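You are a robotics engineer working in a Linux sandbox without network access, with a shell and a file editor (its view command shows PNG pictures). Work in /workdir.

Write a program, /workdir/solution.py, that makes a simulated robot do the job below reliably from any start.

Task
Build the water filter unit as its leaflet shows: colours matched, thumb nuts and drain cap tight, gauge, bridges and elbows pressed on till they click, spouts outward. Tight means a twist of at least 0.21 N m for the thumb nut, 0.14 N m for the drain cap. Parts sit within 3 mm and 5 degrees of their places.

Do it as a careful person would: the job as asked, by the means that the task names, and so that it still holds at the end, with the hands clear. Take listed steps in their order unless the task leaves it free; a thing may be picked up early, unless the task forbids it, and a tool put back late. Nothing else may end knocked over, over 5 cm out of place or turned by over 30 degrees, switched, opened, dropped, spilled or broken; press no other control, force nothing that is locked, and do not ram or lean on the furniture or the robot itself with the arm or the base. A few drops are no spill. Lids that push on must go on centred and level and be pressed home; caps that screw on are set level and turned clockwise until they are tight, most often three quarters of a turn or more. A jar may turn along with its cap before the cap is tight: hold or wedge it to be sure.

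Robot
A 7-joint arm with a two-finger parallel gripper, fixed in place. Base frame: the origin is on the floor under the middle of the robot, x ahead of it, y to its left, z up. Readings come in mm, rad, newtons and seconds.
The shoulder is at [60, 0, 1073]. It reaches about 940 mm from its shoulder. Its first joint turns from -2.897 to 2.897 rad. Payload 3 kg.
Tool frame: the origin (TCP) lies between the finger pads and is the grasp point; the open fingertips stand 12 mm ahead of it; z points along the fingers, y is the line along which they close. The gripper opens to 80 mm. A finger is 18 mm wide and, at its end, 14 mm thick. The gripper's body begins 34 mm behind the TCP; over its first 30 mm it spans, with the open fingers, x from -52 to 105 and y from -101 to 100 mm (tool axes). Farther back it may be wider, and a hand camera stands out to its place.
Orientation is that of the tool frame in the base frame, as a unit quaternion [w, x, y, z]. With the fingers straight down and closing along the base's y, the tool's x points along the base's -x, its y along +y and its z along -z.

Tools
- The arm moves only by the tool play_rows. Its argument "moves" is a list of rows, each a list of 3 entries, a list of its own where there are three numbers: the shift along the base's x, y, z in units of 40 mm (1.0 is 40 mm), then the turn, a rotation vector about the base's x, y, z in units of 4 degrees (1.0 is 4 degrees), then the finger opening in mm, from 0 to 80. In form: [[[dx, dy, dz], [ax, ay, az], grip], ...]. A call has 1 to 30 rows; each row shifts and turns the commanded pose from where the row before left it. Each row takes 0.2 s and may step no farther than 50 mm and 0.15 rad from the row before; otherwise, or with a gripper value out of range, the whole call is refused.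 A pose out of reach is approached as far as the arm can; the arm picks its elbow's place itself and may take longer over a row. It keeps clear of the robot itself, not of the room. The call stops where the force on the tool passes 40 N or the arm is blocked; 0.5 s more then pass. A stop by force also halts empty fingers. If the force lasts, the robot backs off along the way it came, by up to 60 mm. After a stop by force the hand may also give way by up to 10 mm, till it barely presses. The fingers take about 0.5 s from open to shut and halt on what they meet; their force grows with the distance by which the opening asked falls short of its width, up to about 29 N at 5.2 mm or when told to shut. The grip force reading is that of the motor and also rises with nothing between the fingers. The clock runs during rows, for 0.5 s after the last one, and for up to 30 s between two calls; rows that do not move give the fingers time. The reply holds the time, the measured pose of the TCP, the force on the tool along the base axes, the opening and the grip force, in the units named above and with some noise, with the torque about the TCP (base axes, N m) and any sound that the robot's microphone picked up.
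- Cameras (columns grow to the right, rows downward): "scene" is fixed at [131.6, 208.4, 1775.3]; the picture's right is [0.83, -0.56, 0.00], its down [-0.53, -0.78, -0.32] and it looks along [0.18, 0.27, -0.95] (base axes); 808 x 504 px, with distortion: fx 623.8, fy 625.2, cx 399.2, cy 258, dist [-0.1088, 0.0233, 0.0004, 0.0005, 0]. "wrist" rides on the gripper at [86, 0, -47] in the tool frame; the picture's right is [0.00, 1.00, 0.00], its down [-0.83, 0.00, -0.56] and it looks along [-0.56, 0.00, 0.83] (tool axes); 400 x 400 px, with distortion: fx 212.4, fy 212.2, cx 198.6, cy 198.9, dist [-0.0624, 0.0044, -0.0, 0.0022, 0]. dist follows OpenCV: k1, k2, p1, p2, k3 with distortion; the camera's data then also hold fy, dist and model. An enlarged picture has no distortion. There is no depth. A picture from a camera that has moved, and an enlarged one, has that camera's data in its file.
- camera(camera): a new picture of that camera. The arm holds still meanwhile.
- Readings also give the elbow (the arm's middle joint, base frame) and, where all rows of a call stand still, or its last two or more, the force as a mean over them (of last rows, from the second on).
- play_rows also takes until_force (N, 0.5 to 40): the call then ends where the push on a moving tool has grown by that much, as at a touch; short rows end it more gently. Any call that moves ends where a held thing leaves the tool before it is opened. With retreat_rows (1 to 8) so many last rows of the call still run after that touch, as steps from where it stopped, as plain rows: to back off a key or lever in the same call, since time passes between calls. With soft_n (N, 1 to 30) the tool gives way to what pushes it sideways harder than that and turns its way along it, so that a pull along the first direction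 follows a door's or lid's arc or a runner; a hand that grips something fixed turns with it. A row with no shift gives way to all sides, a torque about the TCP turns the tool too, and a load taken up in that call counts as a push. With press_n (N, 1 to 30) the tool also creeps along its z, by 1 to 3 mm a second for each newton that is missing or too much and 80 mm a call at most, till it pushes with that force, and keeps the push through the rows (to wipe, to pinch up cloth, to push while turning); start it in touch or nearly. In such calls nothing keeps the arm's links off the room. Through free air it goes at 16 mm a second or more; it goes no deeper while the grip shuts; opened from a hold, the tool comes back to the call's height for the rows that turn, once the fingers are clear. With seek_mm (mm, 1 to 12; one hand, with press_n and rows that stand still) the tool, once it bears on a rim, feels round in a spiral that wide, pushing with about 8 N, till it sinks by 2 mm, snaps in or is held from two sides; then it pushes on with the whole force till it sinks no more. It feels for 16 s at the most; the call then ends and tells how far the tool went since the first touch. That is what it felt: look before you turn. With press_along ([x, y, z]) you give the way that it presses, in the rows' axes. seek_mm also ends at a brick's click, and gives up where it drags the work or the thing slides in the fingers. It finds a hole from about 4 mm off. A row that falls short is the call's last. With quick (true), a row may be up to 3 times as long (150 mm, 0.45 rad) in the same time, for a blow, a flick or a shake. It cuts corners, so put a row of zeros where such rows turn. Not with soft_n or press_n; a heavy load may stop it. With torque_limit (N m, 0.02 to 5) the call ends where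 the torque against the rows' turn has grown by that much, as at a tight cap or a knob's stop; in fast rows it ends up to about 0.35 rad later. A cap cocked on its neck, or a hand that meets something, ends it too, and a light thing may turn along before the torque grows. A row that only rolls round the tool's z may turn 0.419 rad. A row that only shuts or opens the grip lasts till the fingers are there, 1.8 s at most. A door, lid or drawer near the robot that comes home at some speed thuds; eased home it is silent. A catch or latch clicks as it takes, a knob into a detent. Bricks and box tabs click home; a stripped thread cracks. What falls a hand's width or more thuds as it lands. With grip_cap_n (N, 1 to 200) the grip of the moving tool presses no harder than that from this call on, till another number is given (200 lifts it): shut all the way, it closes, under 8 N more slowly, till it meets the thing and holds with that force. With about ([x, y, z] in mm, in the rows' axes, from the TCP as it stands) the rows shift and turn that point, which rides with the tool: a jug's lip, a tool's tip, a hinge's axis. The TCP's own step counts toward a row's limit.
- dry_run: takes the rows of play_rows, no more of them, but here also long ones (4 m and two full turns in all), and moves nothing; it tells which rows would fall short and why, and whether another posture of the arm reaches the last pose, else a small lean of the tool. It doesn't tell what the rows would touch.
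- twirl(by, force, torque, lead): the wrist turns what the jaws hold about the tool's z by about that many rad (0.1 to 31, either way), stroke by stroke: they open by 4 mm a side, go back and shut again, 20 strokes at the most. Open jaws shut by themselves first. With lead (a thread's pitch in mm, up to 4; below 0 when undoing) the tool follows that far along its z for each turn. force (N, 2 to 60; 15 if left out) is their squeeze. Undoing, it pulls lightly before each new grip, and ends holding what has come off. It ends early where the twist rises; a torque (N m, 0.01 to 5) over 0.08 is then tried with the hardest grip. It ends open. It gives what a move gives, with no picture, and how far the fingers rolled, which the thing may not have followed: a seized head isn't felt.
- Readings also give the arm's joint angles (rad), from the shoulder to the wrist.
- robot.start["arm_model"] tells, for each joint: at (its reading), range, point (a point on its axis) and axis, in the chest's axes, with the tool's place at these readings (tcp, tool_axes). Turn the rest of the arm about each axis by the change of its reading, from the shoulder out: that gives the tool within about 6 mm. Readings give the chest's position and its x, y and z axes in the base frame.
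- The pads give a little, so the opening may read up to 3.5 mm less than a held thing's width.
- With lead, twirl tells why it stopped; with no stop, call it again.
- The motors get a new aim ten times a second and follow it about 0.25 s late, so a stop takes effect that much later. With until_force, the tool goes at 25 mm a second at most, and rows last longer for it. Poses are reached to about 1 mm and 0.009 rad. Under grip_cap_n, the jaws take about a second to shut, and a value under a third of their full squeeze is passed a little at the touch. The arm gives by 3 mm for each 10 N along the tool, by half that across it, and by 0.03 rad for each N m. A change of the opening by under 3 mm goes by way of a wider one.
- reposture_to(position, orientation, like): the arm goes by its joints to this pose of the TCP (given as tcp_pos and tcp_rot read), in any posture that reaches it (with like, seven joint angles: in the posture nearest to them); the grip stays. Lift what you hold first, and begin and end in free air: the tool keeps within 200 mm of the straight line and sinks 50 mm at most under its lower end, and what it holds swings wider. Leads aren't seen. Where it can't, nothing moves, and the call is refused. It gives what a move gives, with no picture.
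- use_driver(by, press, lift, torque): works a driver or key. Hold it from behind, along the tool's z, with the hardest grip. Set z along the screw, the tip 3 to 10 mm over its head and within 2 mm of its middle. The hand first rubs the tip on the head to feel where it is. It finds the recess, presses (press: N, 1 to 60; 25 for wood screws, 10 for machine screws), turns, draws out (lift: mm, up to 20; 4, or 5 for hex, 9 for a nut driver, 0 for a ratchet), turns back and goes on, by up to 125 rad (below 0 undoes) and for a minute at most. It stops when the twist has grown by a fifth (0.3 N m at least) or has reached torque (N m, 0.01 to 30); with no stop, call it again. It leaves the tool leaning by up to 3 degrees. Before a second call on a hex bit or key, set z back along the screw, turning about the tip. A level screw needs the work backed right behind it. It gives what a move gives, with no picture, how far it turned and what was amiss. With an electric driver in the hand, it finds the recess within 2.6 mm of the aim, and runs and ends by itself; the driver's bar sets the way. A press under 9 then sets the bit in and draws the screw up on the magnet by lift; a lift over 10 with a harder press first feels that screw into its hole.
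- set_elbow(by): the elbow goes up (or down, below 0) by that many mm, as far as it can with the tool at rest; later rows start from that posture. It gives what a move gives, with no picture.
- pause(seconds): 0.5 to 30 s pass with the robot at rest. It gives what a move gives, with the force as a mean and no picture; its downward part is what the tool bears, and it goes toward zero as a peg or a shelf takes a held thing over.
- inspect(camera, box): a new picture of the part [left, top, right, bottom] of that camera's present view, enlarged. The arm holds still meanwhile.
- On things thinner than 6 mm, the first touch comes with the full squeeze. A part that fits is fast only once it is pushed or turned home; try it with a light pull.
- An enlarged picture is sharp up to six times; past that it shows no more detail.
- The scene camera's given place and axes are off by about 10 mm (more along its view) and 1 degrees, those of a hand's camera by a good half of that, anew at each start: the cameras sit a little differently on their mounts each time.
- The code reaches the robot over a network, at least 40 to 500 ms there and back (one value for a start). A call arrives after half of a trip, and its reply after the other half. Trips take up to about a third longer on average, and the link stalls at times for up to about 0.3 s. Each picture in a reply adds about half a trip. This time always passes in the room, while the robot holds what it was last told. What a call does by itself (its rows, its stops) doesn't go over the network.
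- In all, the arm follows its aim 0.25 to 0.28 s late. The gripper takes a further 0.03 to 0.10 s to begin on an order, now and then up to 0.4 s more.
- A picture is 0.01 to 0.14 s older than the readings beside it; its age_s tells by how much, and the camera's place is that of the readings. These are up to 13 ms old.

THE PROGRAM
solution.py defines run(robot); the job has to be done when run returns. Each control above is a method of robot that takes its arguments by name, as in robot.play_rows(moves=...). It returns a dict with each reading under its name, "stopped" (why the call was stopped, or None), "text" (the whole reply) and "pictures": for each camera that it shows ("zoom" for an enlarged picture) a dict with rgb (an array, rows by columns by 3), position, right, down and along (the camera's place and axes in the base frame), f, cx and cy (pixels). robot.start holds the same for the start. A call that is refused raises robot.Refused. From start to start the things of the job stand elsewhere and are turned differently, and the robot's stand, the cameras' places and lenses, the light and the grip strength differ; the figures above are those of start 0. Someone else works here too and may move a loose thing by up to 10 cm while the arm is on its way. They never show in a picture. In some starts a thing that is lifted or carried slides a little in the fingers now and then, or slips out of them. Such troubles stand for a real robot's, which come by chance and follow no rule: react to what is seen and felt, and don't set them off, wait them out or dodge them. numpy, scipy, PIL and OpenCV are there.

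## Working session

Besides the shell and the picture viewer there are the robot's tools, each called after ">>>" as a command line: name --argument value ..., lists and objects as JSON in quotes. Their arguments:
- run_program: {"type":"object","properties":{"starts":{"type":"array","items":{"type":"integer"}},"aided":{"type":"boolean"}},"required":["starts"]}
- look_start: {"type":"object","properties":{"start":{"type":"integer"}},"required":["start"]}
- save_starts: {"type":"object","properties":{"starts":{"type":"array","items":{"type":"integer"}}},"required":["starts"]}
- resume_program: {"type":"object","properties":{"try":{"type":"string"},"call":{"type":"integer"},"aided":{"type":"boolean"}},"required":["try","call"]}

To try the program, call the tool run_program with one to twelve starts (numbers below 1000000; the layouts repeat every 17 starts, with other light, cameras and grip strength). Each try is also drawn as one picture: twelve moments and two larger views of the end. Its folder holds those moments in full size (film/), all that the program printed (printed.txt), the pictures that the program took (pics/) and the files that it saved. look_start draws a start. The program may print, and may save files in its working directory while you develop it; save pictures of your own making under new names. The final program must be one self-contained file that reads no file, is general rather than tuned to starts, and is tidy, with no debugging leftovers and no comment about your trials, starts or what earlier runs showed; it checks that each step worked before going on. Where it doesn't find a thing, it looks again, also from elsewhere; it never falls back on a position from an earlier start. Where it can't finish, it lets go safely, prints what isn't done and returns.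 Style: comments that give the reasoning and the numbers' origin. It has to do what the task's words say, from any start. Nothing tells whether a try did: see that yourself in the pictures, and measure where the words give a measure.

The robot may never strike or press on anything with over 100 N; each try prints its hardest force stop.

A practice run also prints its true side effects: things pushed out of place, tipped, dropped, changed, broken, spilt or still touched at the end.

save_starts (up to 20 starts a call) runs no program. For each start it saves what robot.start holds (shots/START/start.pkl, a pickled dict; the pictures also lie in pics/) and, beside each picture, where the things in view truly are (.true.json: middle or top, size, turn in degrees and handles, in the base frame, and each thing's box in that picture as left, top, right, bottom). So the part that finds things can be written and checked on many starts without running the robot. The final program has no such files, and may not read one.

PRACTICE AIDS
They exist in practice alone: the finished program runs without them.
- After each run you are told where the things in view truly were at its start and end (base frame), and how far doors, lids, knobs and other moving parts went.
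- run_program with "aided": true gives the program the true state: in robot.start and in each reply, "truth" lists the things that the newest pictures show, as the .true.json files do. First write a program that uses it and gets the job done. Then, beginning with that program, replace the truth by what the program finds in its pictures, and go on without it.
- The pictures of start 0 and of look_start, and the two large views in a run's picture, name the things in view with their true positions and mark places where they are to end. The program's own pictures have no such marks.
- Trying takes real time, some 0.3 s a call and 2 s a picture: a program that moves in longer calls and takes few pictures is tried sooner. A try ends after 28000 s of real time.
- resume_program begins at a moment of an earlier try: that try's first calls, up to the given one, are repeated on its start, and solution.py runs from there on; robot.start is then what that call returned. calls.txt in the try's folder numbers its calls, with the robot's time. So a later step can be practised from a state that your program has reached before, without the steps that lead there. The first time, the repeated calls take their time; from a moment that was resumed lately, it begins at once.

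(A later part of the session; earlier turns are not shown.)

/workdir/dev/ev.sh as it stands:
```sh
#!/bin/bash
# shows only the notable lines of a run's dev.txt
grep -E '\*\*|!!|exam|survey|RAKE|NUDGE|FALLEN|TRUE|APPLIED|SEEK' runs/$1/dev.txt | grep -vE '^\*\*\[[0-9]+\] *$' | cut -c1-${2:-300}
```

```bash
cd /workdir && cat src/70_scout.py src/72_hands.py
```

```text
# ---------------------------------------------------------------- getting to know the bench

class Scout:
    """Finds the base, the parts and whatever else is in the way."""

    def __init__(self, eyes, pilot):
        self.eyes, self.pilot, self.arm, self.bench = eyes, pilot, pilot.arm, pilot.bench
        self.unsure = []    # guesses at where things that were moved or dropped may be
        self.missed = []    # things that were once taken for gone
        self.sought = []    # the kinds that were still missing after the last search all over the bench
        self.before = None  # a Search in the pictures of the bench as it was at first
        self.yaws = itertools.cycle((-50, 50, 0, -90, 90))

    def viewpoints(self, point, height, yaws, leans):
        """Poses of the hand at that height over the bench, or 60 mm more, with its camera looking at the point.

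        Yaws count in degrees from the arm's own direction.
        """
        return [self.eyes.pose_for(point, hand_axes(self.pilot.bearing(point) + yaw * DEG, lean * DEG), z)
                for z, yaw, lean in itertools.product(self.bench.level + height + np.array([0, 60]), yaws, leans)]

    def look_down_on(self, point, height, yaws=(0,), leans=(-15, -25, -5, 5)):
        return self.pilot.visit(self.viewpoints(point, height, yaws, leans))

    def from_three_sides(self, point, height, leans, picture):
        """Takes pictures from where the least is in front of the point."""
        hiders, around = self.bench.hiders(), point + 12 * circle(6)

        def hidden(tool):
            eye = tool(self.eyes.mount.p)
            return np.sum(np.min([solid.depth(eye, around - eye) for solid in hiders], 0) < 0.85)

        views = [picture() for yaws in ((0, -25, 25, 180), (-80, -50, -110, -140), (80, 50, 110, 140))
                 if self.pilot.visit(sorted(self.viewpoints(point, height, yaws, leans), key=hidden))]
        return views or [picture()]

    def search(self, views, thing):
        return Search(views, self.bench.things([thing]), thing.bottom, thing.kind.paints, self.before)

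    def locate_base(self):
        """The scene camera shows roughly where the base is, unless the arm is in its way."""
        views = [View(picture) for picture in self.eyes.robot.start["pictures"].values()]
        for view in views:
            view.balance()
        self.arm.fingers(80)
        self.arm.rise(max(self.bench.level + 350 - self.arm.pose.p[2], 0))
        ahead = self.pilot.bearing(self.arm.pose.p)
        for swing in (0, -60, 60, -100, 100):
            if swing:
                yaw = ahead + swing * DEG
                spot = Pose.flat(*self.pilot.chain.shoulder[:2], self.bench.level + 400, yaw)([380, 0, 0])
                self.pilot.visit([Pose(spot, hand_axes(yaw))])
                views = [self.eyes.scene(), self.eyes.wide()]
            pose = find_base(views, self.bench.level)
            if pose and self.look_down_on(pose.p, 350):
                view = self.eyes.wide()
                view.balance()
                self.eyes.gain = view.gain
                pose = find_base([view], self.bench.level)
                if pose:
                    self.bench.base.pose = pose
                    return
        raise Setback("the base was not found")

    def calibrate(self):
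        """Views from all round, and steep and slanted ones, part the camera's errors from the base's."""
        base, views = self.bench.base.pose, []
        for yaws, leans, height in (((0,), (-34, -25, -15), 315), ((-75, -60), (-10, -20, -30), 315),
                                    ((0,), (10, 0), 315), ((50,), (-25, -15, -5), 420),
                                    ((100, 80), (0, -12, -25), 315), ((175, 160), (-20, -30, -40), 315)):
            if self.look_down_on(base(LABEL_SPOTS.mean(0)), height, yaws, leans):
                views += [self.eyes.zoom(base(spot), 45) for spot in LABEL_SPOTS]
        self.bench.base.pose = self.eyes.calibrate(views, base)

    def check_base(self):
        """Measures the base's place anew from its labels, wherever it has got to."""
        bench = self.bench
        for yaws in ((0, -40, 40), (60, -60, 0), (-60, 0)):
            self.look_down_on(bench.base.pose(LABEL_SPOTS.mean(0)), 350, yaws, (-30, -22, -15))
            rough = find_base([self.eyes.wide()], bench.level) or bench.base.pose
            views = [self.eyes.zoom(rough(spot), 35) for spot in LABEL_SPOTS]
            # The lettering would catch a fit that starts more than 4 mm off.
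            starts = [bench.base.pose, find_base(views + [self.eyes.wide()], bench.level) or rough]
            for base in starts:
                x, share = fit(views, BASE.solids, ("red", "blue"), lambda x: base @ Pose.flat(*x[:2], 0, x[2]),
                               np.zeros(3), [5, 5, 0.04], (3, 1.5, 1), bench.hiders([bench.base]))
                if share > 0.8:
                    return bench.move_base(base @ Pose.flat(*x[:2], 0, x[2]))
        raise Setback("the base isn't where it was")

    def tour(self, yaw):
        """Stops at places from which the camera sees the bench all round the base."""
        for aim in ((-290, 130), (-300, -80), (0, -100), (230, -80), (230, 150), (130, 330), (0, 150), (-200, 330)):
            if self.look_down_on(self.bench.base.pose([*aim, 0]), 370, (yaw, yaw / 2, 0), (-22, -15, -5, 5)):
                yield self.arm.pose

    def survey(self):
        """Finds the parts as they are laid out, and the furniture; gives the pictures."""
        bench, groups = self.bench, []
        for pose in self.tour(0):
            groups.append([self.eyes.wide()])
            # Two steps at right angles let edges of any direction show their parallax.
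            for side in (-1, 1):
                self.arm.follow([pose.shifted(pose.R @ [50, side * 35, 0] * [1, 1, 0])])
                groups[-1].append(self.eyes.wide())
        views, doubtful = sum(groups, []), []
        for kind in filter(self.missing, KINDS):
            found = Search(views, bench.things(), bench.level).find(kind, kind.rests[:1], self.near_base)
            for score, thing in found[:self.missing(kind)]:
                (bench.loose if score > SURE else doubtful).append(thing)
        free = Search(views, bench.things(), bench.level).free
        points = np.vstack([stereo_points(group, bench.level, free[group[0]]) for group in groups])
        # A doubtful part counts as furniture till a close look has shown what it is.
        if doubtful:
            bench.furniture = furniture_relief(points, bench.base.pose, bench.columns())
            self.take_stock(views, None, doubtful)
        bench.furniture = furniture_relief(points, bench.base.pose, bench.columns())
        # The bench goes on behind the base, where the leaflet stands.
        places = [thing.pose.p for thing in bench.things()] + list(bench.base.pose(grid([-160, 160], 200, 0)))
        bench.area = cv2.convexHull(np.float32(places)[:, :2].copy())
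        self.before = Search([group[0] for group in groups], bench.things(), bench.level)
        return views

    def near_base(self, place):
        """The kit is laid out round its base; farther in front, the robot's own stand would pass for black parts."""
        return np.all(np.abs(self.bench.base.pose.inv()(place)[:2]) < [520, 340])

    def in_open(self, middle):
        """The leaflet pictures the parts, and these pictures seem to lie under it."""
        over = middle + (middle[2] - self.bench.level + 30) * UP
        return self.near_base(middle) and self.bench.furniture.gaps(np.array([[[*over, 0]]]))[0] > 0

    def on_unit(self, place):
        return np.all(np.abs(self.bench.base.pose.inv()(place)[:2]) < [170, 70])

    def missing(self, kind):
        return kind.count - sum(thing.kind is kind for thing in self.bench.things())

    def unseen(self, views, things, least):
        """Those of the things whose place is in sight, but shows too little of their paint."""
        scores = [self.search(views, thing).score(thing) for thing in things]
        return [thing for thing, score in zip(things, scores) if score is not None and score < least]

    def take_stock(self, views, before, guesses=()):
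        """Forgets the parts that are gone from their places, and finds missing ones however they lie."""
        bench = self.bench
        for thing in self.unseen(views, bench.loose, 0.3):
            bench.loose.remove(thing)
        for kind in filter(self.missing, KINDS):
            # A guess gets a closer look even if it is out of sight from here, or scores badly.
            found = [(max(self.search(views, thing).score(thing) or 0, 0.4), thing)
                     for thing in guesses if thing.kind is kind]
            for height in (0, PLATE_TOP, SHOULDER, HEAD_TOP):
                search = Search(views, bench.things(), bench.level + height, kind.paints, before)
                found += search.find(kind, kind.rests, self.on_unit if height > PLATE_TOP else self.in_open)
            tried = []
            for score, thing in sorted(found, key=lambda pair: -pair[0]):
                fresh = all(np.linalg.norm((thing.middle - other)[:2]) > 30 for other in tried)
                if self.missing(kind) and score > 0.3 and fresh and len(tried) < kind.count + 2:
                    tried.append(thing.middle)
                    self.examine(thing, score)

    def examine(self, rough, score):
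        """Looks closely from three sides at what scored so from afar, and if it is a part, notes how it lies."""
        bench = self.bench
        # Seen steeply, a part's sides mirror the bench and lose their colour.
        views = self.from_three_sides(rough.middle, 220, (0, -8, -16, -25), lambda: self.eyes.zoom(rough.corners, 25))
        search, under = self.search(views, rough), np.array([[[*rough.middle[:2], 0, 15]]])
        levels = [bench.level] + [column[6] for column in bench.columns() if gaps(under, column[None]) < 0]
        thing, merit = search.posed(rough, np.array(levels))
        if gaps(np.array([[[*thing.middle, 0]]]), columns_of(BASE, bench.base.pose)[[BASE.solids.index(PLATE)]]) < 0:
            return
        # A part that is half covered fits badly, but it gives itself away by being new there.
        if merit > 0.8 or merit > 0.62 and (score if search.score(thing) is None else search.novelty(thing)) > 0.4:
            if thing.pose.tilt < 8 * DEG:
                thing.pose = Pose.about(thing.middle, swing(thing.pose.R[:, 2], UP)) @ thing.pose
            bench.loose.append(thing)
            # It may have been taken for furniture, and the fingers may brush what it lies against.
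            bench.furniture = bench.furniture.without(thing.middle, 40, max(70, thing.top - bench.level + 25))

    def look_again(self, all_over=False):
        """Looks where something may have changed and, if parts have gone missing, all over the bench."""
        while self.unsure:
            place = np.append(self.unsure[-1].middle[:2], self.bench.level)
            here = [thing for thing in self.unsure if np.linalg.norm((thing.middle - place)[:2]) < 90]
            self.unsure = [thing for thing in self.unsure if thing not in here]
            self.take_stock(self.from_three_sides(place, 280, (-15, -25, -5, 5), self.eyes.wide), self.before, here)
        # A part may lie among things of its own colour, so the second round discounts nothing.
        for before in (self.before, None):
            if all_over or any(self.missing(kind) for kind in KINDS if kind not in self.sought):
                self.take_stock([self.eyes.wide() for _ in self.tour(next(self.yaws))], before)
                all_over = False
        self.sought = list(filter(self.missing, KINDS))

    def lose(self, thing):
        self.bench.loose.remove(thing)
        self.unsure.append(thing)

    def close_look(self, thing):
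        """The part as an enlarged picture shows it, and the share of its outline that fits."""
        search = self.search([self.eyes.zoom(thing.corners, 12)], thing)
        found, share = search.closest(thing)
        if share < 0.7:
            other = search.closest(search.climbed(thing))
            found, share = other if other[1] > share + 0.1 else (found, share)
        return found, share

    def review(self, held=()):
        """Checks that the loose parts round the hand are still where they were; held ones hide them."""
        view = self.eyes.wide()
        view.hiders += held
        # Glare can make a part seem gone from one side, so none is taken for gone twice at a place.
        near = [thing for thing in self.bench.loose if np.hypot(*(thing.rim[:, :2] - view.tool.p[:2]).T).min() < 185
                and all(np.linalg.norm(thing.middle - other.middle) > 8 for other in self.missed)]
        for thing in self.unseen([view], near, 0.25):
            found, share = self.close_look(thing)
            if share < 0.55 or np.linalg.norm(found.middle - thing.middle) > 8:
                self.missed.append(thing)
                self.lose(thing)
                raise Setback(f"the {thing.kind.name} has been moved")

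    def pinpoint(self, thing):
        """Measures a loose part's place from close by; a plan holds only if it is about as expected."""
        found, share = self.close_look(thing)
        if share < 0.5:
            self.lose(thing)
            raise Setback(f"the {thing.kind.name} isn't where it was")
        turned = wrap(rotvec(found.pose.R @ thing.pose.R.T)[2], thing.period or 2 * np.pi)
        shift = np.linalg.norm(found.middle - thing.middle)
        thing.pose = Pose.about(found.middle, (turned - rotvec(found.pose.R @ thing.pose.R.T)[2]) * UP) @ found.pose
        if shift > 10 or abs(turned) > 12 * DEG:
            raise Setback(f"the {thing.kind.name} stands otherwise than it seemed")

    def socket_colours(self, views):
        """The cartridges' colours from IN to OUT; black is the socket that shows none of the others."""
        votes = [{colour: sum(painted(view, self.bench.base.pose(rim), [colour]) for view in views if colour in HUES)
                  for colour in CARTRIDGES} for rim in SOCKET_RIMS]
        colours = max(itertools.permutations(CARTRIDGES), key=lambda order: sum(map(dict.get, votes, order)))
        for socket, colour in zip(SOCKETS, colours):
            socket.colour = colour
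        return colours
# ---------------------------------------------------------------- handling the parts

class Hand:
    """Takes a part, keeps track of how it sits in the fingers, and sets it down."""

    def __init__(self, scout):
        self.scout, self.pilot = scout, scout.pilot
        self.arm, self.eyes, self.bench = scout.arm, scout.eyes, scout.bench
        self.held = None    # a Thing, placed in the tool's frame
        self.origin = None  # the same part where it was taken from
        self.width = 0

    @property
    def load(self):
        """Balls round what is held."""
        corners = self.held.corners if self.held else np.zeros((0, 3))
< truncated lines 258-298 >
...     # Of the poses in which the part looks the same, this is the one that the grip refers to.
        thing.pose = pick.tool @ (move.grip.pose @ pick.off).inv()
        self.approach(thing, pick)
        arm.fingers(0)
        # The pads give by up to 3.5 mm; a fallen part may shift as they shut, or swivel only once it is lifted.
        low, high = (move.grip.width - 4.5, move.grip.width + 2) if thing.stands else (3, pick.opening - 6)
        if not low < arm.width < high:
            arm.fingers(pick.opening)
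            raise Setback(f"the fingers missed the {thing.kind.name}")
        self.width = min(arm.width, move.grip.width + 2)

    def take(self, move):
        arm, thing = self.arm, move.thing
        self.grasp(move)
        arm.rest()
        # Shutting has centred the part between the pads, and squared it with them.
        grip = thing.pose @ move.grip.pose
        side = arm.pose.R[:, 1] * [1, 1, 0]
        twist = rotvec(arm.pose.R @ grip.R.T)[2]
        squared = Pose(grip.p + side * (side @ (arm.pose.p - grip.p)), turn(twist * UP) @ grip.R)
        self.origin = Thing(thing.kind, squared @ move.grip.pose.inv())
        self.bench.loose.remove(thing)
        self.held = Thing(thing.kind, arm.pose.inv() @ self.origin.pose)
        # A slow start lets the part settle in the pads. The heaviest weighs 2.2 N.
        if not (arm.rise(10, 5, until_force=9) and self.holds()):
            raise Setback(f"the {thing.kind.name} didn't come up")

    def check_hold(self):
        """Follows a part that has slid in the pads: mostly downward, hardly across or round their axis."""
        self.check_holds()
        kind, held = self.held.kind, self.held.pose
        view = self.eyes.zoom(self.carried.corners, 12)
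        down = unit(-view.tool.R[2] * [1, 0, 1])
        # A slide along the line of sight doesn't show.
        if abs(unit(self.held.middle - self.eyes.mount.p) @ down) > 0.85:
            return

        def slid(x):
            across = np.cross([0, 1, 0], down)
            return Pose(x[0] * across + x[1] * down, turn([0, x[2], 0])) @ held @ Pose.flat(0, 0, 0, x[3])

        # An elbow can turn in the pads, which shows if its spout is on the camera's side.
        prior = [0.5, 3, 0.02, 0.05 * (kind in ELBOWS.values() and held.R[0, 0] > 0.5)]
        x, share = max((fit([view], kind.solids, kind.paints, lambda x: view.tool @ slid(x), [0, start, 0, 0], prior,
                            (3, 1.5, 1, 0.8), self.bench.hiders()) for start in (0, 4, 8, 12, -4)),
                       key=lambda found: found[1] - 0.012 * abs(found[0][1]))
        # The picture tells a slide to about 2 mm and 3 or 4 degrees; the grasp itself is known better than that.
        moved = share > 0.5 and (abs(x[1]) > 2.6 or abs(x[2]) > 3.5 * DEG)
        self.held.pose = slid(x * [moved, moved, moved, share > 0.6 and abs(x[3]) > 4.5 * DEG])

    def open(self):
        self.arm.fingers(self.width + RELEASE + 1.5)

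    def let_go(self):
        """Opens and rises clear of the part; gives it as it was let go."""
        thing, self.held = self.carried, None
        self.open()
        self.arm.rise(max(thing.top - self.arm.pose.p[2] + 22, 5), 8)
        return thing

    def touch_down(self):
        """Lowers the held part, feeling for the bench or whatever else is under it, and lets go."""
        self.arm.rise(min(self.bench.level + 14 - self.carried.bottom, 0), 5, until_force=2)
        if not self.arm.state["stopped"]:
            hand = in_frames(HAND_BALLS, *stacked([self.arm.pose]))[0]
            room = np.min(hand[:, 2] - hand[:, 3]) - self.bench.level
            self.arm.rise(-min(22, room - 6), 1, until_force=2)
        return self.let_go()

    def set_down(self, move):
        """Puts the held part on the bench."""
        self.come_over(move.place.tool, move.place.q, 30)
        self.scout.review(self.carried.hiders)
        self.check_hold()
        # An unseen slide may have let the part down by 12 mm.
        tool = move.goal @ self.held.pose.inv() if move.thing.stands else move.place.tool
        self.lower(tool.raised(14), 1.5)
        thing = self.touch_down().settled(np.array([self.bench.level]))
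        (self.bench.loose if move.thing.stands else self.scout.unsure).append(thing)

    def back_off(self):
        """Draws back from whatever went wrong. What is stuck is left there, what is gone will be looked for."""
        arm, unsure = self.arm, self.scout.unsure
        # Under 10 N, even a weak grip doesn't slide off.
        free = arm.rise(35, 4, until_force=9)
        if self.held and not self.holds():
            # A drop is noticed late, so the part may lie anywhere along its way.
            way = (arm.pose.p - self.origin.middle) * [1, 1, 0]
            unsure += [Thing(self.held.kind, self.origin.pose.shifted(share * way)) for share in (0, 1, 0.5)]
            self.held = None
        elif self.held and not free:
            unsure.append(self.let_go())

    def rake(self, stroke):
        """Pushes a part along the bench with the foot of the held cartridge."""
        arm, foot = self.arm, stroke.start.tool @ stroke.grip.pose.inv()
        self.come_over(stroke.start.tool, stroke.start.q, 50)
        self.scout.review(self.carried.hiders)
        self.check_hold()
        self.lower(foot.raised(12) @ self.held.pose.inv(), 1.5)
        # The cartridge may have slid in the pads, so the bench is felt for.
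        arm.rise(-13 - SKIM, 1, until_force=2)
        arm.rise(SKIM + 0.5, 2)
        self.shove(stroke, 5, until_force=5)

    def shove(self, stroke, step, **how):
        arm, thing = self.arm, stroke.thing
        self.scout.lose(thing)
        if not arm.follow([arm.pose.shifted(stroke.way)], step, **how):
            raise Setback(f"the {thing.kind.name} wouldn't move")
        thing.pose = stroke.moved
        arm.follow([arm.pose.shifted(RUN_UP * (UP - unit(stroke.way * [1, 1, 0])))], 5)

    def nudge(self, stroke):
        """Pushes a part along, tips it over or draws it along, with the shut fingertips."""
        arm, thing = self.arm, stroke.thing
        on_top = stroke.start.tool.p[2] - FINGERTIP > thing.top
        self.approach(thing, stroke.start)
        if on_top:
            arm.stand(8, press_n=4, press_along=[0, 0, -1])
            self.shove(stroke, 3, press_n=4, press_along=[0, 0, -1], soft_n=10)
        else:
            self.shove(stroke, 3, until_force=8)
        arm.rise(30)


class Fitter:
    """Puts the held part on its seat and makes it fast."""

    def __init__(self, hand):
        self.hand, self.scout, self.pilot = hand, hand.scout, hand.pilot
        self.arm, self.eyes, self.bench = hand.arm, hand.eyes, hand.bench
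        self.flaws = []  # what is on its seat, but not as it should be

    def aim(self, step, seat):
        """The seat as a close look at what carries it shows it."""
        bench = self.bench
        host = next(thing for thing in bench.things() if thing.kind is step.host)
        mouth = seat.p + (bench.level + step.mouth - seat.p[2]) * UP
        view = self.eyes.zoom(mouth, 50)

        def shift(x):
            return Pose.about(mouth, x[2] * UP).shifted([x[0], x[1], 0])

        x, share = fit([view], host.kind.solids, host.kind.paints, lambda x: shift(x) @ host.pose, np.zeros(3),
                       [1.5, 1.5, 0.003], (3, 1.5, 0.8, 0.6), bench.hiders([host]) + self.hand.carried.hiders)
        if share < 0.33 or np.linalg.norm(x[:2]) > 4:
            raise Setback(f"the {step.kind.name}'s seat isn't where it was")
        return shift(x) @ seat if share > 0.55 else seat

    def fit(self, move):
        hand, step, seat, q = self.hand, move.step, move.goal, move.place.q
        kind, depth = step.kind, step.mouth - step.seat.p[2]
        if kind.twist:
            start, stroke = self.pilot.widest_roll(move.place.tool, q, move.place.opening, max(move.place.cost, 0.5))
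            seat, q = seat @ Pose.flat(0, 0, 0, -start), q + start * np.eye(7)[6]
        hand.come_over(seat @ hand.held.pose.inv(), q, depth + 30)
        hand.lower(seat.raised(depth + 28) @ hand.held.pose.inv(), 1.5)
        hand.check_hold()
        if kind is not HEAD:
            seat = self.aim(step, seat)
        holes = hand.held.pose(grid({HEAD: POST_XS, BRIDGE: (-16, 16)}.get(kind, 0), 0, 0))
        hand.lower(seat.raised(depth + 3) @ hand.held.pose.inv(), 0.6, holes)
        clicks = self.arm.clicks
        self.enter(kind, seat, depth)
        if kind.twist:
            self.screw(kind, seat, q, stroke)
        elif step.clicks:
            self.snap(kind, seat, clicks)
        else:
            self.push(kind, seat)
        tool, thing = self.arm.pose, Thing(kind, seat)
        hand.let_go()
        if kind in ELBOWS.values():
            self.align(thing, tool)
        self.bench.fitted.append(thing)
        if not (kind.twist or step.clicks):
            self.verify(thing)

    def short(self, seat):
        return self.hand.carried.pose.p[2] - seat.p[2]

    def stuck(self, seat, height):
        """Whether the part is more than that over its seat, even if it has slid in the pads."""
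        if self.short(seat) > height:
            self.hand.check_hold()
        return self.short(seat) > height

    def press(self, force, rows, **how):
        self.arm.stand(rows, press_n=force, press_along=[0, 0, -1], **how)
        self.hand.check_holds()

    def enter(self, kind, seat, depth):
        """Gets the part's hole over its peg, or its foot into its socket."""
        # A light press goes by about 2 mm a row; a hard one would go faster, and land with a knock.
        self.press(4, 5 + int(np.clip(self.short(seat) / 1.7, 0, 25)))
        for _ in range(2):
            if self.short(seat) > depth - 3.5:
                self.press(6 if kind.twist else 9, 10, seek_mm=4)
        if self.stuck(seat, depth - 3):
            raise Setback(f"the {kind.name} didn't find its seat")

    def push(self, kind, seat):
        for force in (7, 7, 10, 13, 16):
            self.press(force, 7)
            if self.short(seat) < 1.5:
                return
        if self.stuck(seat, 5):
            raise Setback(f"the {kind.name} stuck {self.short(seat):.0f} mm over its seat")

    def resists(self):
        """Whether the part stays put under a light pull."""
        self.press(1, 5)
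        return not self.arm.rise(4, 0.5, until_force=5) and self.hand.holds()

    def snap(self, kind, seat, clicks):
        """A firm push follows the click, and grows while there is none."""
        for force in (9, 13, 18, 18):
            self.press(force, 7)
            if self.arm.clicks > clicks:
                return
            # The push also bends the arm sideways, by 0.15 mm a newton, which cants the part.
            self.arm.play([(np.array(self.arm.state["force"]) * [0.2, 0.2, 0], np.zeros(3))])
        # The microphone may have missed it.
        if self.stuck(seat, 2) or not self.resists():
            raise Setback(f"the {kind.name} didn't click")

    def verify(self, thing):
        """Parts that neither click nor get tight are seen to sit on their seats, if need be from another side."""
        for yaw in (None, 0, 70, -70):
            if yaw is None or self.scout.look_down_on(thing.middle, 290, [yaw], (0, -10)):
                x, share = fit([self.eyes.zoom(thing.corners, 12)], thing.kind.solids, thing.kind.paints,
                               thing.pose.shifted, np.zeros(3), [0.7, 0.7, 5], (4, 2, 1, 0.8),
                               self.bench.hiders([thing]))
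                if share > 0.42 and x[2] < 3:
                    return
        self.bench.fitted.remove(thing)
        self.scout.unsure.append(thing)
        raise Setback(f"the {thing.kind.name} doesn't sit on its seat")

    def align(self, thing, tool):
        """An elbow whose spout is seen to be askew is taken again, turned, which pops it loose, and pressed anew."""
        arm, hand, seat = self.arm, self.hand, thing.pose
        for _ in range(3):
            x, share = fit([self.eyes.zoom(thing.corners, 12)], thing.kind.solids, thing.kind.paints,
                           lambda x: seat @ Pose.flat(*x), np.zeros(4), [1, 1, 1, 0.3], (5, 3, 1.5, 0.8),
                           self.bench.hiders())
            # Of the 5 degrees allowed, 1.5 are left for the picture's error.
            if share < 0.6 or abs(x[3]) < 3.5 * DEG:
                return
            hand.lower(tool, 0.8)
            arm.fingers(0)
            hand.held = Thing(thing.kind, arm.pose.inv() @ seat @ Pose.flat(0, 0, 0, x[3]))
            # The pads yield by some degrees before it comes loose, so it is turned too far and back.
            self.roll(seat.p, x[3] + np.sign(x[3]) * 8 * DEG, 2 * DEG)
            self.roll(seat.p, -np.sign(x[3]) * 8 * DEG, 2 * DEG)
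            self.snap(thing.kind, seat, arm.clicks)
            hand.let_go()
        self.flaws.append(f"the {thing.kind.name} may point askew")

    def roll(self, axis, angle, pace, **how):
        """Turns the hand clockwise about the upright through axis, by pace rad a row."""
        tool, rows = self.arm.pose, int(abs(angle) / pace) + 1
        return self.arm.follow([Pose.about(axis, -angle * (i + 1) / rows * UP) @ tool for i in range(rows)], **how)

    def screw(self, kind, seat, q, stroke):
        arm, hand, twists = self.arm, self.hand, []
        regrip = Pose(seat.p + (kind.grips[0] + 1) * UP, (seat @ hand.held.pose.inv()).R)

        def turned():
            # The last joint does most of the roll, so it tells which turn the hand is in.
            rolled = arm.q[6] - q[6]
            return rolled + wrap(rotvec(regrip.R @ arm.pose.R.T)[2] - rolled)

        # A nut takes six turns, the cap three.
        for _ in range(int(20 * np.pi / stroke) + 3):
            free = self.roll(seat.p, stroke - turned(), 0.13, press_n=2, torque_limit=0.1)
            if not free and self.tighten(kind, seat, stroke - turned(), twists):
                return
            hand.open()
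            self.roll(seat.p, -turned(), 0.13)
            arm.settle(regrip, 1)
            arm.fingers(0)
            hand.check_holds()
        if not self.resists():
            raise Setback(f"the {kind.name} didn't take its thread")
        self.flaws.append(f"a {kind.name} didn't get tight")

    def tighten(self, kind, seat, room, twists):
        """Turns on in small steps till the twist is well over the one asked for; twists gathers the excess."""
        for _ in range(int(min(room, 60 * DEG) / (2.5 * DEG))):
            self.roll(seat.p, 2.5 * DEG, 1.3 * DEG)
            twists.append(self.arm.state["torque"][2] - kind.twist)
            # Readings scatter by 0.03 N m; from about 0.4 N m on, the base turns along.
            if twists[-1] > 0.16 or np.sum(np.greater(twists, 0.08)) > 1:
                return True
        # A weak grip skips over the flutes before that.
        return len(twists) >= 24 and np.percentile(twists[-24:], 75) > 0.03
```

```bash
cd /workdir && dev/ev.sh 035_start37 220 | tail -40; echo ------; dev/ev.sh 035_start45 220 | tail -40
```

```text
#103 thumb nut(269,98)>(-60,-195) c0.7 L20 s0.0 pin(0.1,0.7)0.74 hold(-0.5,3.8,-0.3)0.81*APPLIED
#130 gauge(214,127) c0.6 L40 s0.0 pin(-1.2,-0.8)0.84 hold-skip aim(-1.1,1.1)0.76 SEEK end(1.3,-0.6,-0.7)
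** #651 DROPPING thumb nut (184,-169,184) !![652 play_r] heard: thud
**[655] Setback: dropped on purpose base(0.0,0.3)0.92
  #683 exam thumb nut(184,-169,7) t0 s0.87 -> (184,-170,8) t0 m1.28 sc0.95 new0.95 YES TRUE(-0.4,0.2,0.2) t0
#683 survey 3 ['thumb nut'] -> []
** TIME
**[1308] Not done: bridge, bridge, bridge, red elbow, blue elbow, a thumb nut didn't get tight
------
  #380 exam orange cartridge(-31,120,22) t90 s0.90 -> (-30,121,22) t90 m1.19 sc0.85 new0.85 YES TRUE(0.5,-0.6,0.6) t90
#380 survey 3 ['orange cartridge'] -> []
#380 orange cartridge FALLEN(-102,141)>(-1,114) c0.9 L20 s0.0 pin(-0.6,0.4,0.5)0.76 hold-skip
  #432 exam orange cartridge(-2,114,74) t0 s0.84 -> (-2,113,74) t0 m1.25 sc0.87 new0.87 YES TRUE(0.6,0.2,0.4) t0
#432 survey 3 ['orange cartridge'] -> []
**[443] Setback: the gauge isn't where it was base(-0.3,0.1)0.93
  #472 exam gauge(262,-78,14) t0 s0.82 -> (262,-78,14) t0 m0.98 sc0.69 new0.69 YES TRUE(0.5,0.4,0.6) t0
#472 survey 3 ['gauge'] -> []
** #487 DROPPING gauge (244,-70,184) !![488 play_r] heard: thud
**[491] Setback: dropped on purpose base(0.2,-0.2)0.93
  #519 exam gauge(244,-69,14) t0 s0.97 -> (245,-69,14) t0 m0.90 sc0.65 new0.65 YES TRUE(0.1,-0.5,0.6) t0
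#519 survey 3 ['gauge'] -> []
** #842 DROPPING seal ring (-237,17,129) !![843 play_r] heard: thud
**[846] Setback: dropped on purpose base(0.4,0.1)0.93
  #875 exam seal ring(-236,16,4) t0 s0.90 -> (-237,16,4) t0 m1.35 sc0.98 new0.98 YES TRUE(0.3,0.2,0.8) t0
#875 survey 3 ['seal ring'] -> []
** #892 DROPPING seal ring (-236,15,125) !![893 play_r] heard: thud
**[896] Setback: dropped on purpose base(-0.1,-0.1)0.93
  #925 exam seal ring(-234,16,4) t0 s0.89 -> (-235,16,4) t0 m1.35 sc0.98 new0.98 YES TRUE(0.4,-0.4,0.8) t0
#925 survey 3 ['seal ring'] -> []
** #1085 DROPPING head (-6,-23,237) !![1086 play_r] heard: thud
**[1089] Setback: dropped on purpose base(0.1,0.1)0.38 base(0.1,0.1)0.38 base(-1.6,0.6)0.36 base(-1.6,0.6)0.36 base(-0.8,0.3)0.41 base(-0.8,0.3)0.41
**[1108] Setback: the base isn't where it was base(-0.1,0.2)0.38 base(-0.1,0.2)0.38 base(-1.4,0.6)0.36 base(-1.4,0.6)0.36 base(-0.7,0.4)0.41 base(-0.7,0.4)0.41
**[1127] Setback: the base isn't where it was base(0.1,0.1)0.38 base(0.1,0.1)0.38 base(-1.6,0.5)0.36 base(-1.6,0.5)0.36 base(-0.5,0.3)0.40 base(-0.5,0.3)0.40
**[1146] Setback: the base isn't where it was base(0.0,-0.1)0.38 base(0.0,-0.1)0.38 base(-1.7,0.5)0.36 base(-1.7,0.5)0.36 base(-0.7,0.3)0.40 base(-0.7,0.3)0.40
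**[1165] Setback: the base isn't where it was base(-0.1,0.1)0.38 base(-0.1,0.1)0.38 base(-1.9,0.3)0.35 base(-1.9,0.3)0.35 base(-0.6,0.3)0.41 base(-0.6,0.3)0.41
**[1184] Setback: the base isn't where it was base(-0.1,0.3)0.38 base(-0.1,0.3)0.38 base(-1.5,0.3)0.35 base(-1.5,0.3)0.35 base(-0.7,0.3)0.41 base(-0.7,0.3)0.41
**[1203] Setback: the base isn't where it was base(0.2,-0.0)0.38 base(0.2,-0.0)0.38 base(-1.5,0.5)0.34 base(-1.5,0.5)0.34 base(-0.7,0.5)0.40 base(-0.7,0.5)0.40
**[1222] Setback: the base isn't where it was base(0.2,0.1)0.38 base(0.2,0.1)0.38 base(-1.6,0.7)0.34 base(-1.6,0.7)0.34 base(-0.8,0.2)0.41 base(-0.8,0.2)0.41
**[1241] Setback: the base isn't where it was base(0.0,0.2)0.38 base(0.0,0.2)0.38 base(-1.2,0.4)0.35 base(-1.2,0.4)0.35 base(-0.5,0.3)0.40 base(-0.5,0.3)0.40
**[1260] Setback: the base isn't where it was base(0.1,0.2)0.38 base(0.1,0.2)0.38 base(-1.7,0.3)0.35 base(-1.7,0.3)0.35 base(-0.6,0.4)0.39 base(-0.6,0.4)0.39
**[1279] Setback: the base isn't where it was base(-0.0,0.0)0.38 base(-0.0,0.0)0.38 base(-1.3,0.4)0.36 base(-1.3,0.4)0.36 base(-0.7,0.3)0.41 base(-0.7,0.3)0.41
**[1298] Setback: the base isn't where it was base(-0.0,0.1)0.37 base(-0.0,0.1)0.37 base(-1.3,0.5)0.37 base(-1.3,0.5)0.37 base(-0.7,0.2)0.41 base(-0.7,0.2)0.41
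**[1317] Setback: the base isn't where it was base(-0.0,-0.1)0.38 base(-0.0,-0.1)0.38 base(-1.7,0.5)0.37 base(-1.7,0.5)0.37 base(-0.5,0.3)0.41 base(-0.5,0.3)0.41
**[1336] Setback: the base isn't where it was base(0.1,0.1)0.38 base(0.1,0.1)0.38 base(-1.3,0.3)0.36 base(-1.3,0.3)0.36 base(-0.6,0.3)0.40 base(-0.6,0.3)0.40
**[1355] Setback: the base isn't where it was base(-0.2,0.0)0.37 base(-0.2,0.0)0.37 base(-1.6,0.5)0.37 base(-1.6,0.5)0.37 base(-0.4,0.2)0.41 base(-0.4,0.2)0.41
**[1374] Setback: the base isn't where it was base(0.1,-0.0)0.39 base(0.1,-0.0)0.39 base(-1.5,0.7)0.36 base(-1.5,0.7)0.36 base(-0.8,0.4)0.40 base(-0.8,0.4)0.40
**[1393] Setback: the base isn't where it was base(0.1,0.1)0.38 base(0.1,0.1)0.38 base(-1.5,0.3)0.37 base(-1.5,0.3)0.37 base(-0.6,0.4)0.40 base(-0.6,0.4)0.40
**[1412] Setback: the base isn't where it was
**[1414] Not done: head, thumb nut, thumb nut, bridge, bridge, bridge, red elbow, blue elbow
```

```bash
cd /workdir && tail -12 runs/035_start37/dev.txt | cut -c1-3000; cat dev/cl.py; sed -n 14,62p src/72_hands.py
```

```text
#597 head(77,-112) c0.8 L0 s0.0 pin(-0.7,-0.3)0.92 hold(-0.0,0.1,-0.2)0.80 end(0.2,0.2,-0.2) ver(0.2,0.0,-0.1)0.84 base(-0.3,-0.1)0.92
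#634 thumb nut(204,-198) c0.0 L0 s0.0 pin(-1.5,-0.0)0.88
** #651 DROPPING thumb nut (184,-169,184) !![652 play_r] heard: thud
**[655] Setback: dropped on purpose base(0.0,0.3)0.92
  #683 exam thumb nut(184,-169,7) t0 s0.87 -> (184,-170,8) t0 m1.28 sc0.95 new0.95 YES TRUE(-0.4,0.2,0.2) t0
#683 survey 3 ['thumb nut'] -> []
#683 thumb nut(184,-170) c0.0 L0 s0.0 pin(-0.1,0.1)0.83 hold(-0.4,0.0,1.3)0.89 aim(0.2,-0.2)0.63 T(5,19,23,15,10,15,13,5,3,3,2,1,1,22,26,23,18,16,19,17,9,10,11,6,-1)False T(-6,25,32,15,19,10,20,10,9,2,6,1,8,20,11,21,15,22,18,8,4,7,6,-1,-1)False T(17,19,28,18,15,7,15,9,0,1,2,-3,18,18,14,22,19,11,15,12,7,7,4,-4,8)False T(12,19,28,19,18,14,15,15,9,1,-4,-11,17,21,16,19,19,18,11,11,3,-1,3,-2,-1)False T(18,28,22,19,11,5,12,11,9,1,1,-4,23,28,26,14,22,15,17,5,0,-6,0,-2,12)False T(14,25,17,19,16,19,-1,7,0,3,-6,8,20,21,28,18,16,11,10,1,4,5,-7,-2,21)False T(4,23,18,22,16,6,9,1,7,1,-8,5,18,23,23,21,23,15,4,5,11,3,-8,0,20)False T(12,25,16,23,16,14,10,7,5,2,-9,11,25,32)True end(-0.7,-0.3,0.9) base(0.0,0.5)0.92
#985 thumb nut(-59,-196) c0.2 L0 s0.0 pin(-0.3,-0.9)0.85 hold(-0.5,-0.1,1.0)0.79 aim(0.4,-1.0)0.60 T(-7,24,23,24,26,16,20,23,19,15,7,7,5,0,-3,14,23,21,24,13,15,13,3,8,8)False T(12,26,21,21,11,10,6,12,5,-1,-3,8,22,25,19,17,13,15,11,10,10,10,7,-5,14)False T(20,26,23,16,8,19,10,4,8,6,-4,5,23,17,23,16,10,11,17,7,3,3,-3,4,22)False T(1,25,22,19,11,8,11,9,5,8,2,1,23,24,22,19,17,12,14,12,3,7,-2,-2,15)False T(3,24,16,16,9,17,8,10,6,-8,-7,8,24,23,5,17,18,15,15,4,7,2,-9,7,25)False T(-10,28,12,20,17,12,15,5,5,9,-8,4,27,19,15,21,16,15,9,8,9,5,-3,-1,16)False T(-8,0,-3,-2,0,22,22,16,19,20,16,14,10,13,7,-6,1,22,26,20,23,17,14,15,8)False T(8,17,18,21,14,12,7,7,6,0,-4,18,29,22,15,16,12,16,8,1,9,-2,-10,8,26)False end(-0.4,-0.2,1.1) base(0.9,0.6)0.92
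** TIME
**[1308] Not done: bridge, bridge, bridge, red elbow, blue elbow, a thumb nut didn't get tight
**[1308] 
cpu 60 s, rss 476, calls 1309, pictures 138
# cl.py run from to : lists the calls of a run
exec(open('/workdir/dev/lib.py').read())
L=getlog(sys.argv[1]+'*'*('start' not in sys.argv[1])); a,b=int(sys.argv[2]),int(sys.argv[3]) if len(sys.argv)>3 else None
B=Pose(*L['survey']['base']); Bi=B.inv()
for i,(name,kw,r,where) in list(enumerate(L['calls']))[a:b]:
    if 'tcp_pos' not in r: print(i,name,where[:2] or r); continue
    if name=='pause' and '-p' not in sys.argv: continue
    k={x:y for x,y in kw.items() if x not in('moves','position','orientation','like','press_along')}
    mv='%dr %s g%.0f'%(len(kw['moves']),(B.R.T@np.sum([m[0] for m in kw['moves']],0)*40).round(1),kw['moves'][-1][2]) if 'moves' in kw else ''
    print(i,'%.0fs'%r['time_s'],name[:6],'<'.join(w for w in where if w not in('call','play','<genexpr>','follow'))[:24],mv,k or '','->',Bi(r['tcp_pos']).round(1),'F',(B.R.T@r['force']).round(1),'Tz',r['torque'][2],'w',r['width'],(r['stopped'] or '')[:40])
    if '-t' in sys.argv: print(r['text'])
    def load(self):
        """Balls round what is held."""
        corners = self.held.corners if self.held else np.zeros((0, 3))
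        return np.append(corners, np.full((len(corners), 1), 2), 1)

    @property
    def carried(self):
        return Thing(self.held.kind, self.arm.pose @ self.held.pose)

    def holds(self):
        """Whether the fingers are shut on something; a ring's 7.8 mm may read as 4.3."""
        return self.arm.grip == 0 and self.arm.width > 3

    def check_holds(self):
        if not self.holds():
            raise Setback(f"the {self.held.kind.name} slipped out")

    def come_over(self, tool, q, height):
        """Comes to a pose that much higher than the tool's, or to one over all loose parts."""
        lowest = np.min(self.load[:, :3] @ tool.R[2], initial=-FINGERTIP)
        self.pilot.travel(tool, q, max(height, self.bench.level + OVERHEAD - tool.p[2] - lowest), self.load)

    def lower(self, goal, *settling):
        """Goes down to the goal, feeling for anything in the way."""
        over = Pose((*goal.p[:2], self.arm.pose.p[2]), goal.R)
        if not (self.arm.follow([over, goal.raised(2)], 15, until_force=3.5) and self.arm.settle(goal, *settling)):
            raise Setback("something was in the way")

    def approach(self, thing, reach):
        """Brings the tool to the planned pose, which follows the part if a close look finds it a little off."""
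        arm, hold = self.arm, thing.pose.inv() @ reach.tool
        # The fingers spread only where the plan has room for that.
        arm.fingers(min(arm.grip, reach.opening))
        self.come_over(reach.tool, reach.q, 50)
        arm.fingers(reach.opening)
        self.scout.review()
        # The last look is taken with the fingertips just over the part.
        self.lower(reach.tool.raised(max(thing.top - reach.tool.p[2] + 20, 5)), 1.5)
        self.scout.pinpoint(thing)
        self.lower(thing.pose @ hold, 0.8)

    def grasp(self, move):
        arm, thing, pick = self.arm, move.thing, move.pick
        # Of the poses in which the part looks the same, this is the one that the grip refers to.
        thing.pose = pick.tool @ (move.grip.pose @ pick.off).inv()
        self.approach(thing, pick)
        arm.fingers(0)
        # The pads give by up to 3.5 mm; a fallen part may shift as they shut, or swivel only once it is lifted.
        low, high = (move.grip.width - 4.5, move.grip.width + 2) if thing.stands else (3, pick.opening - 6)
```

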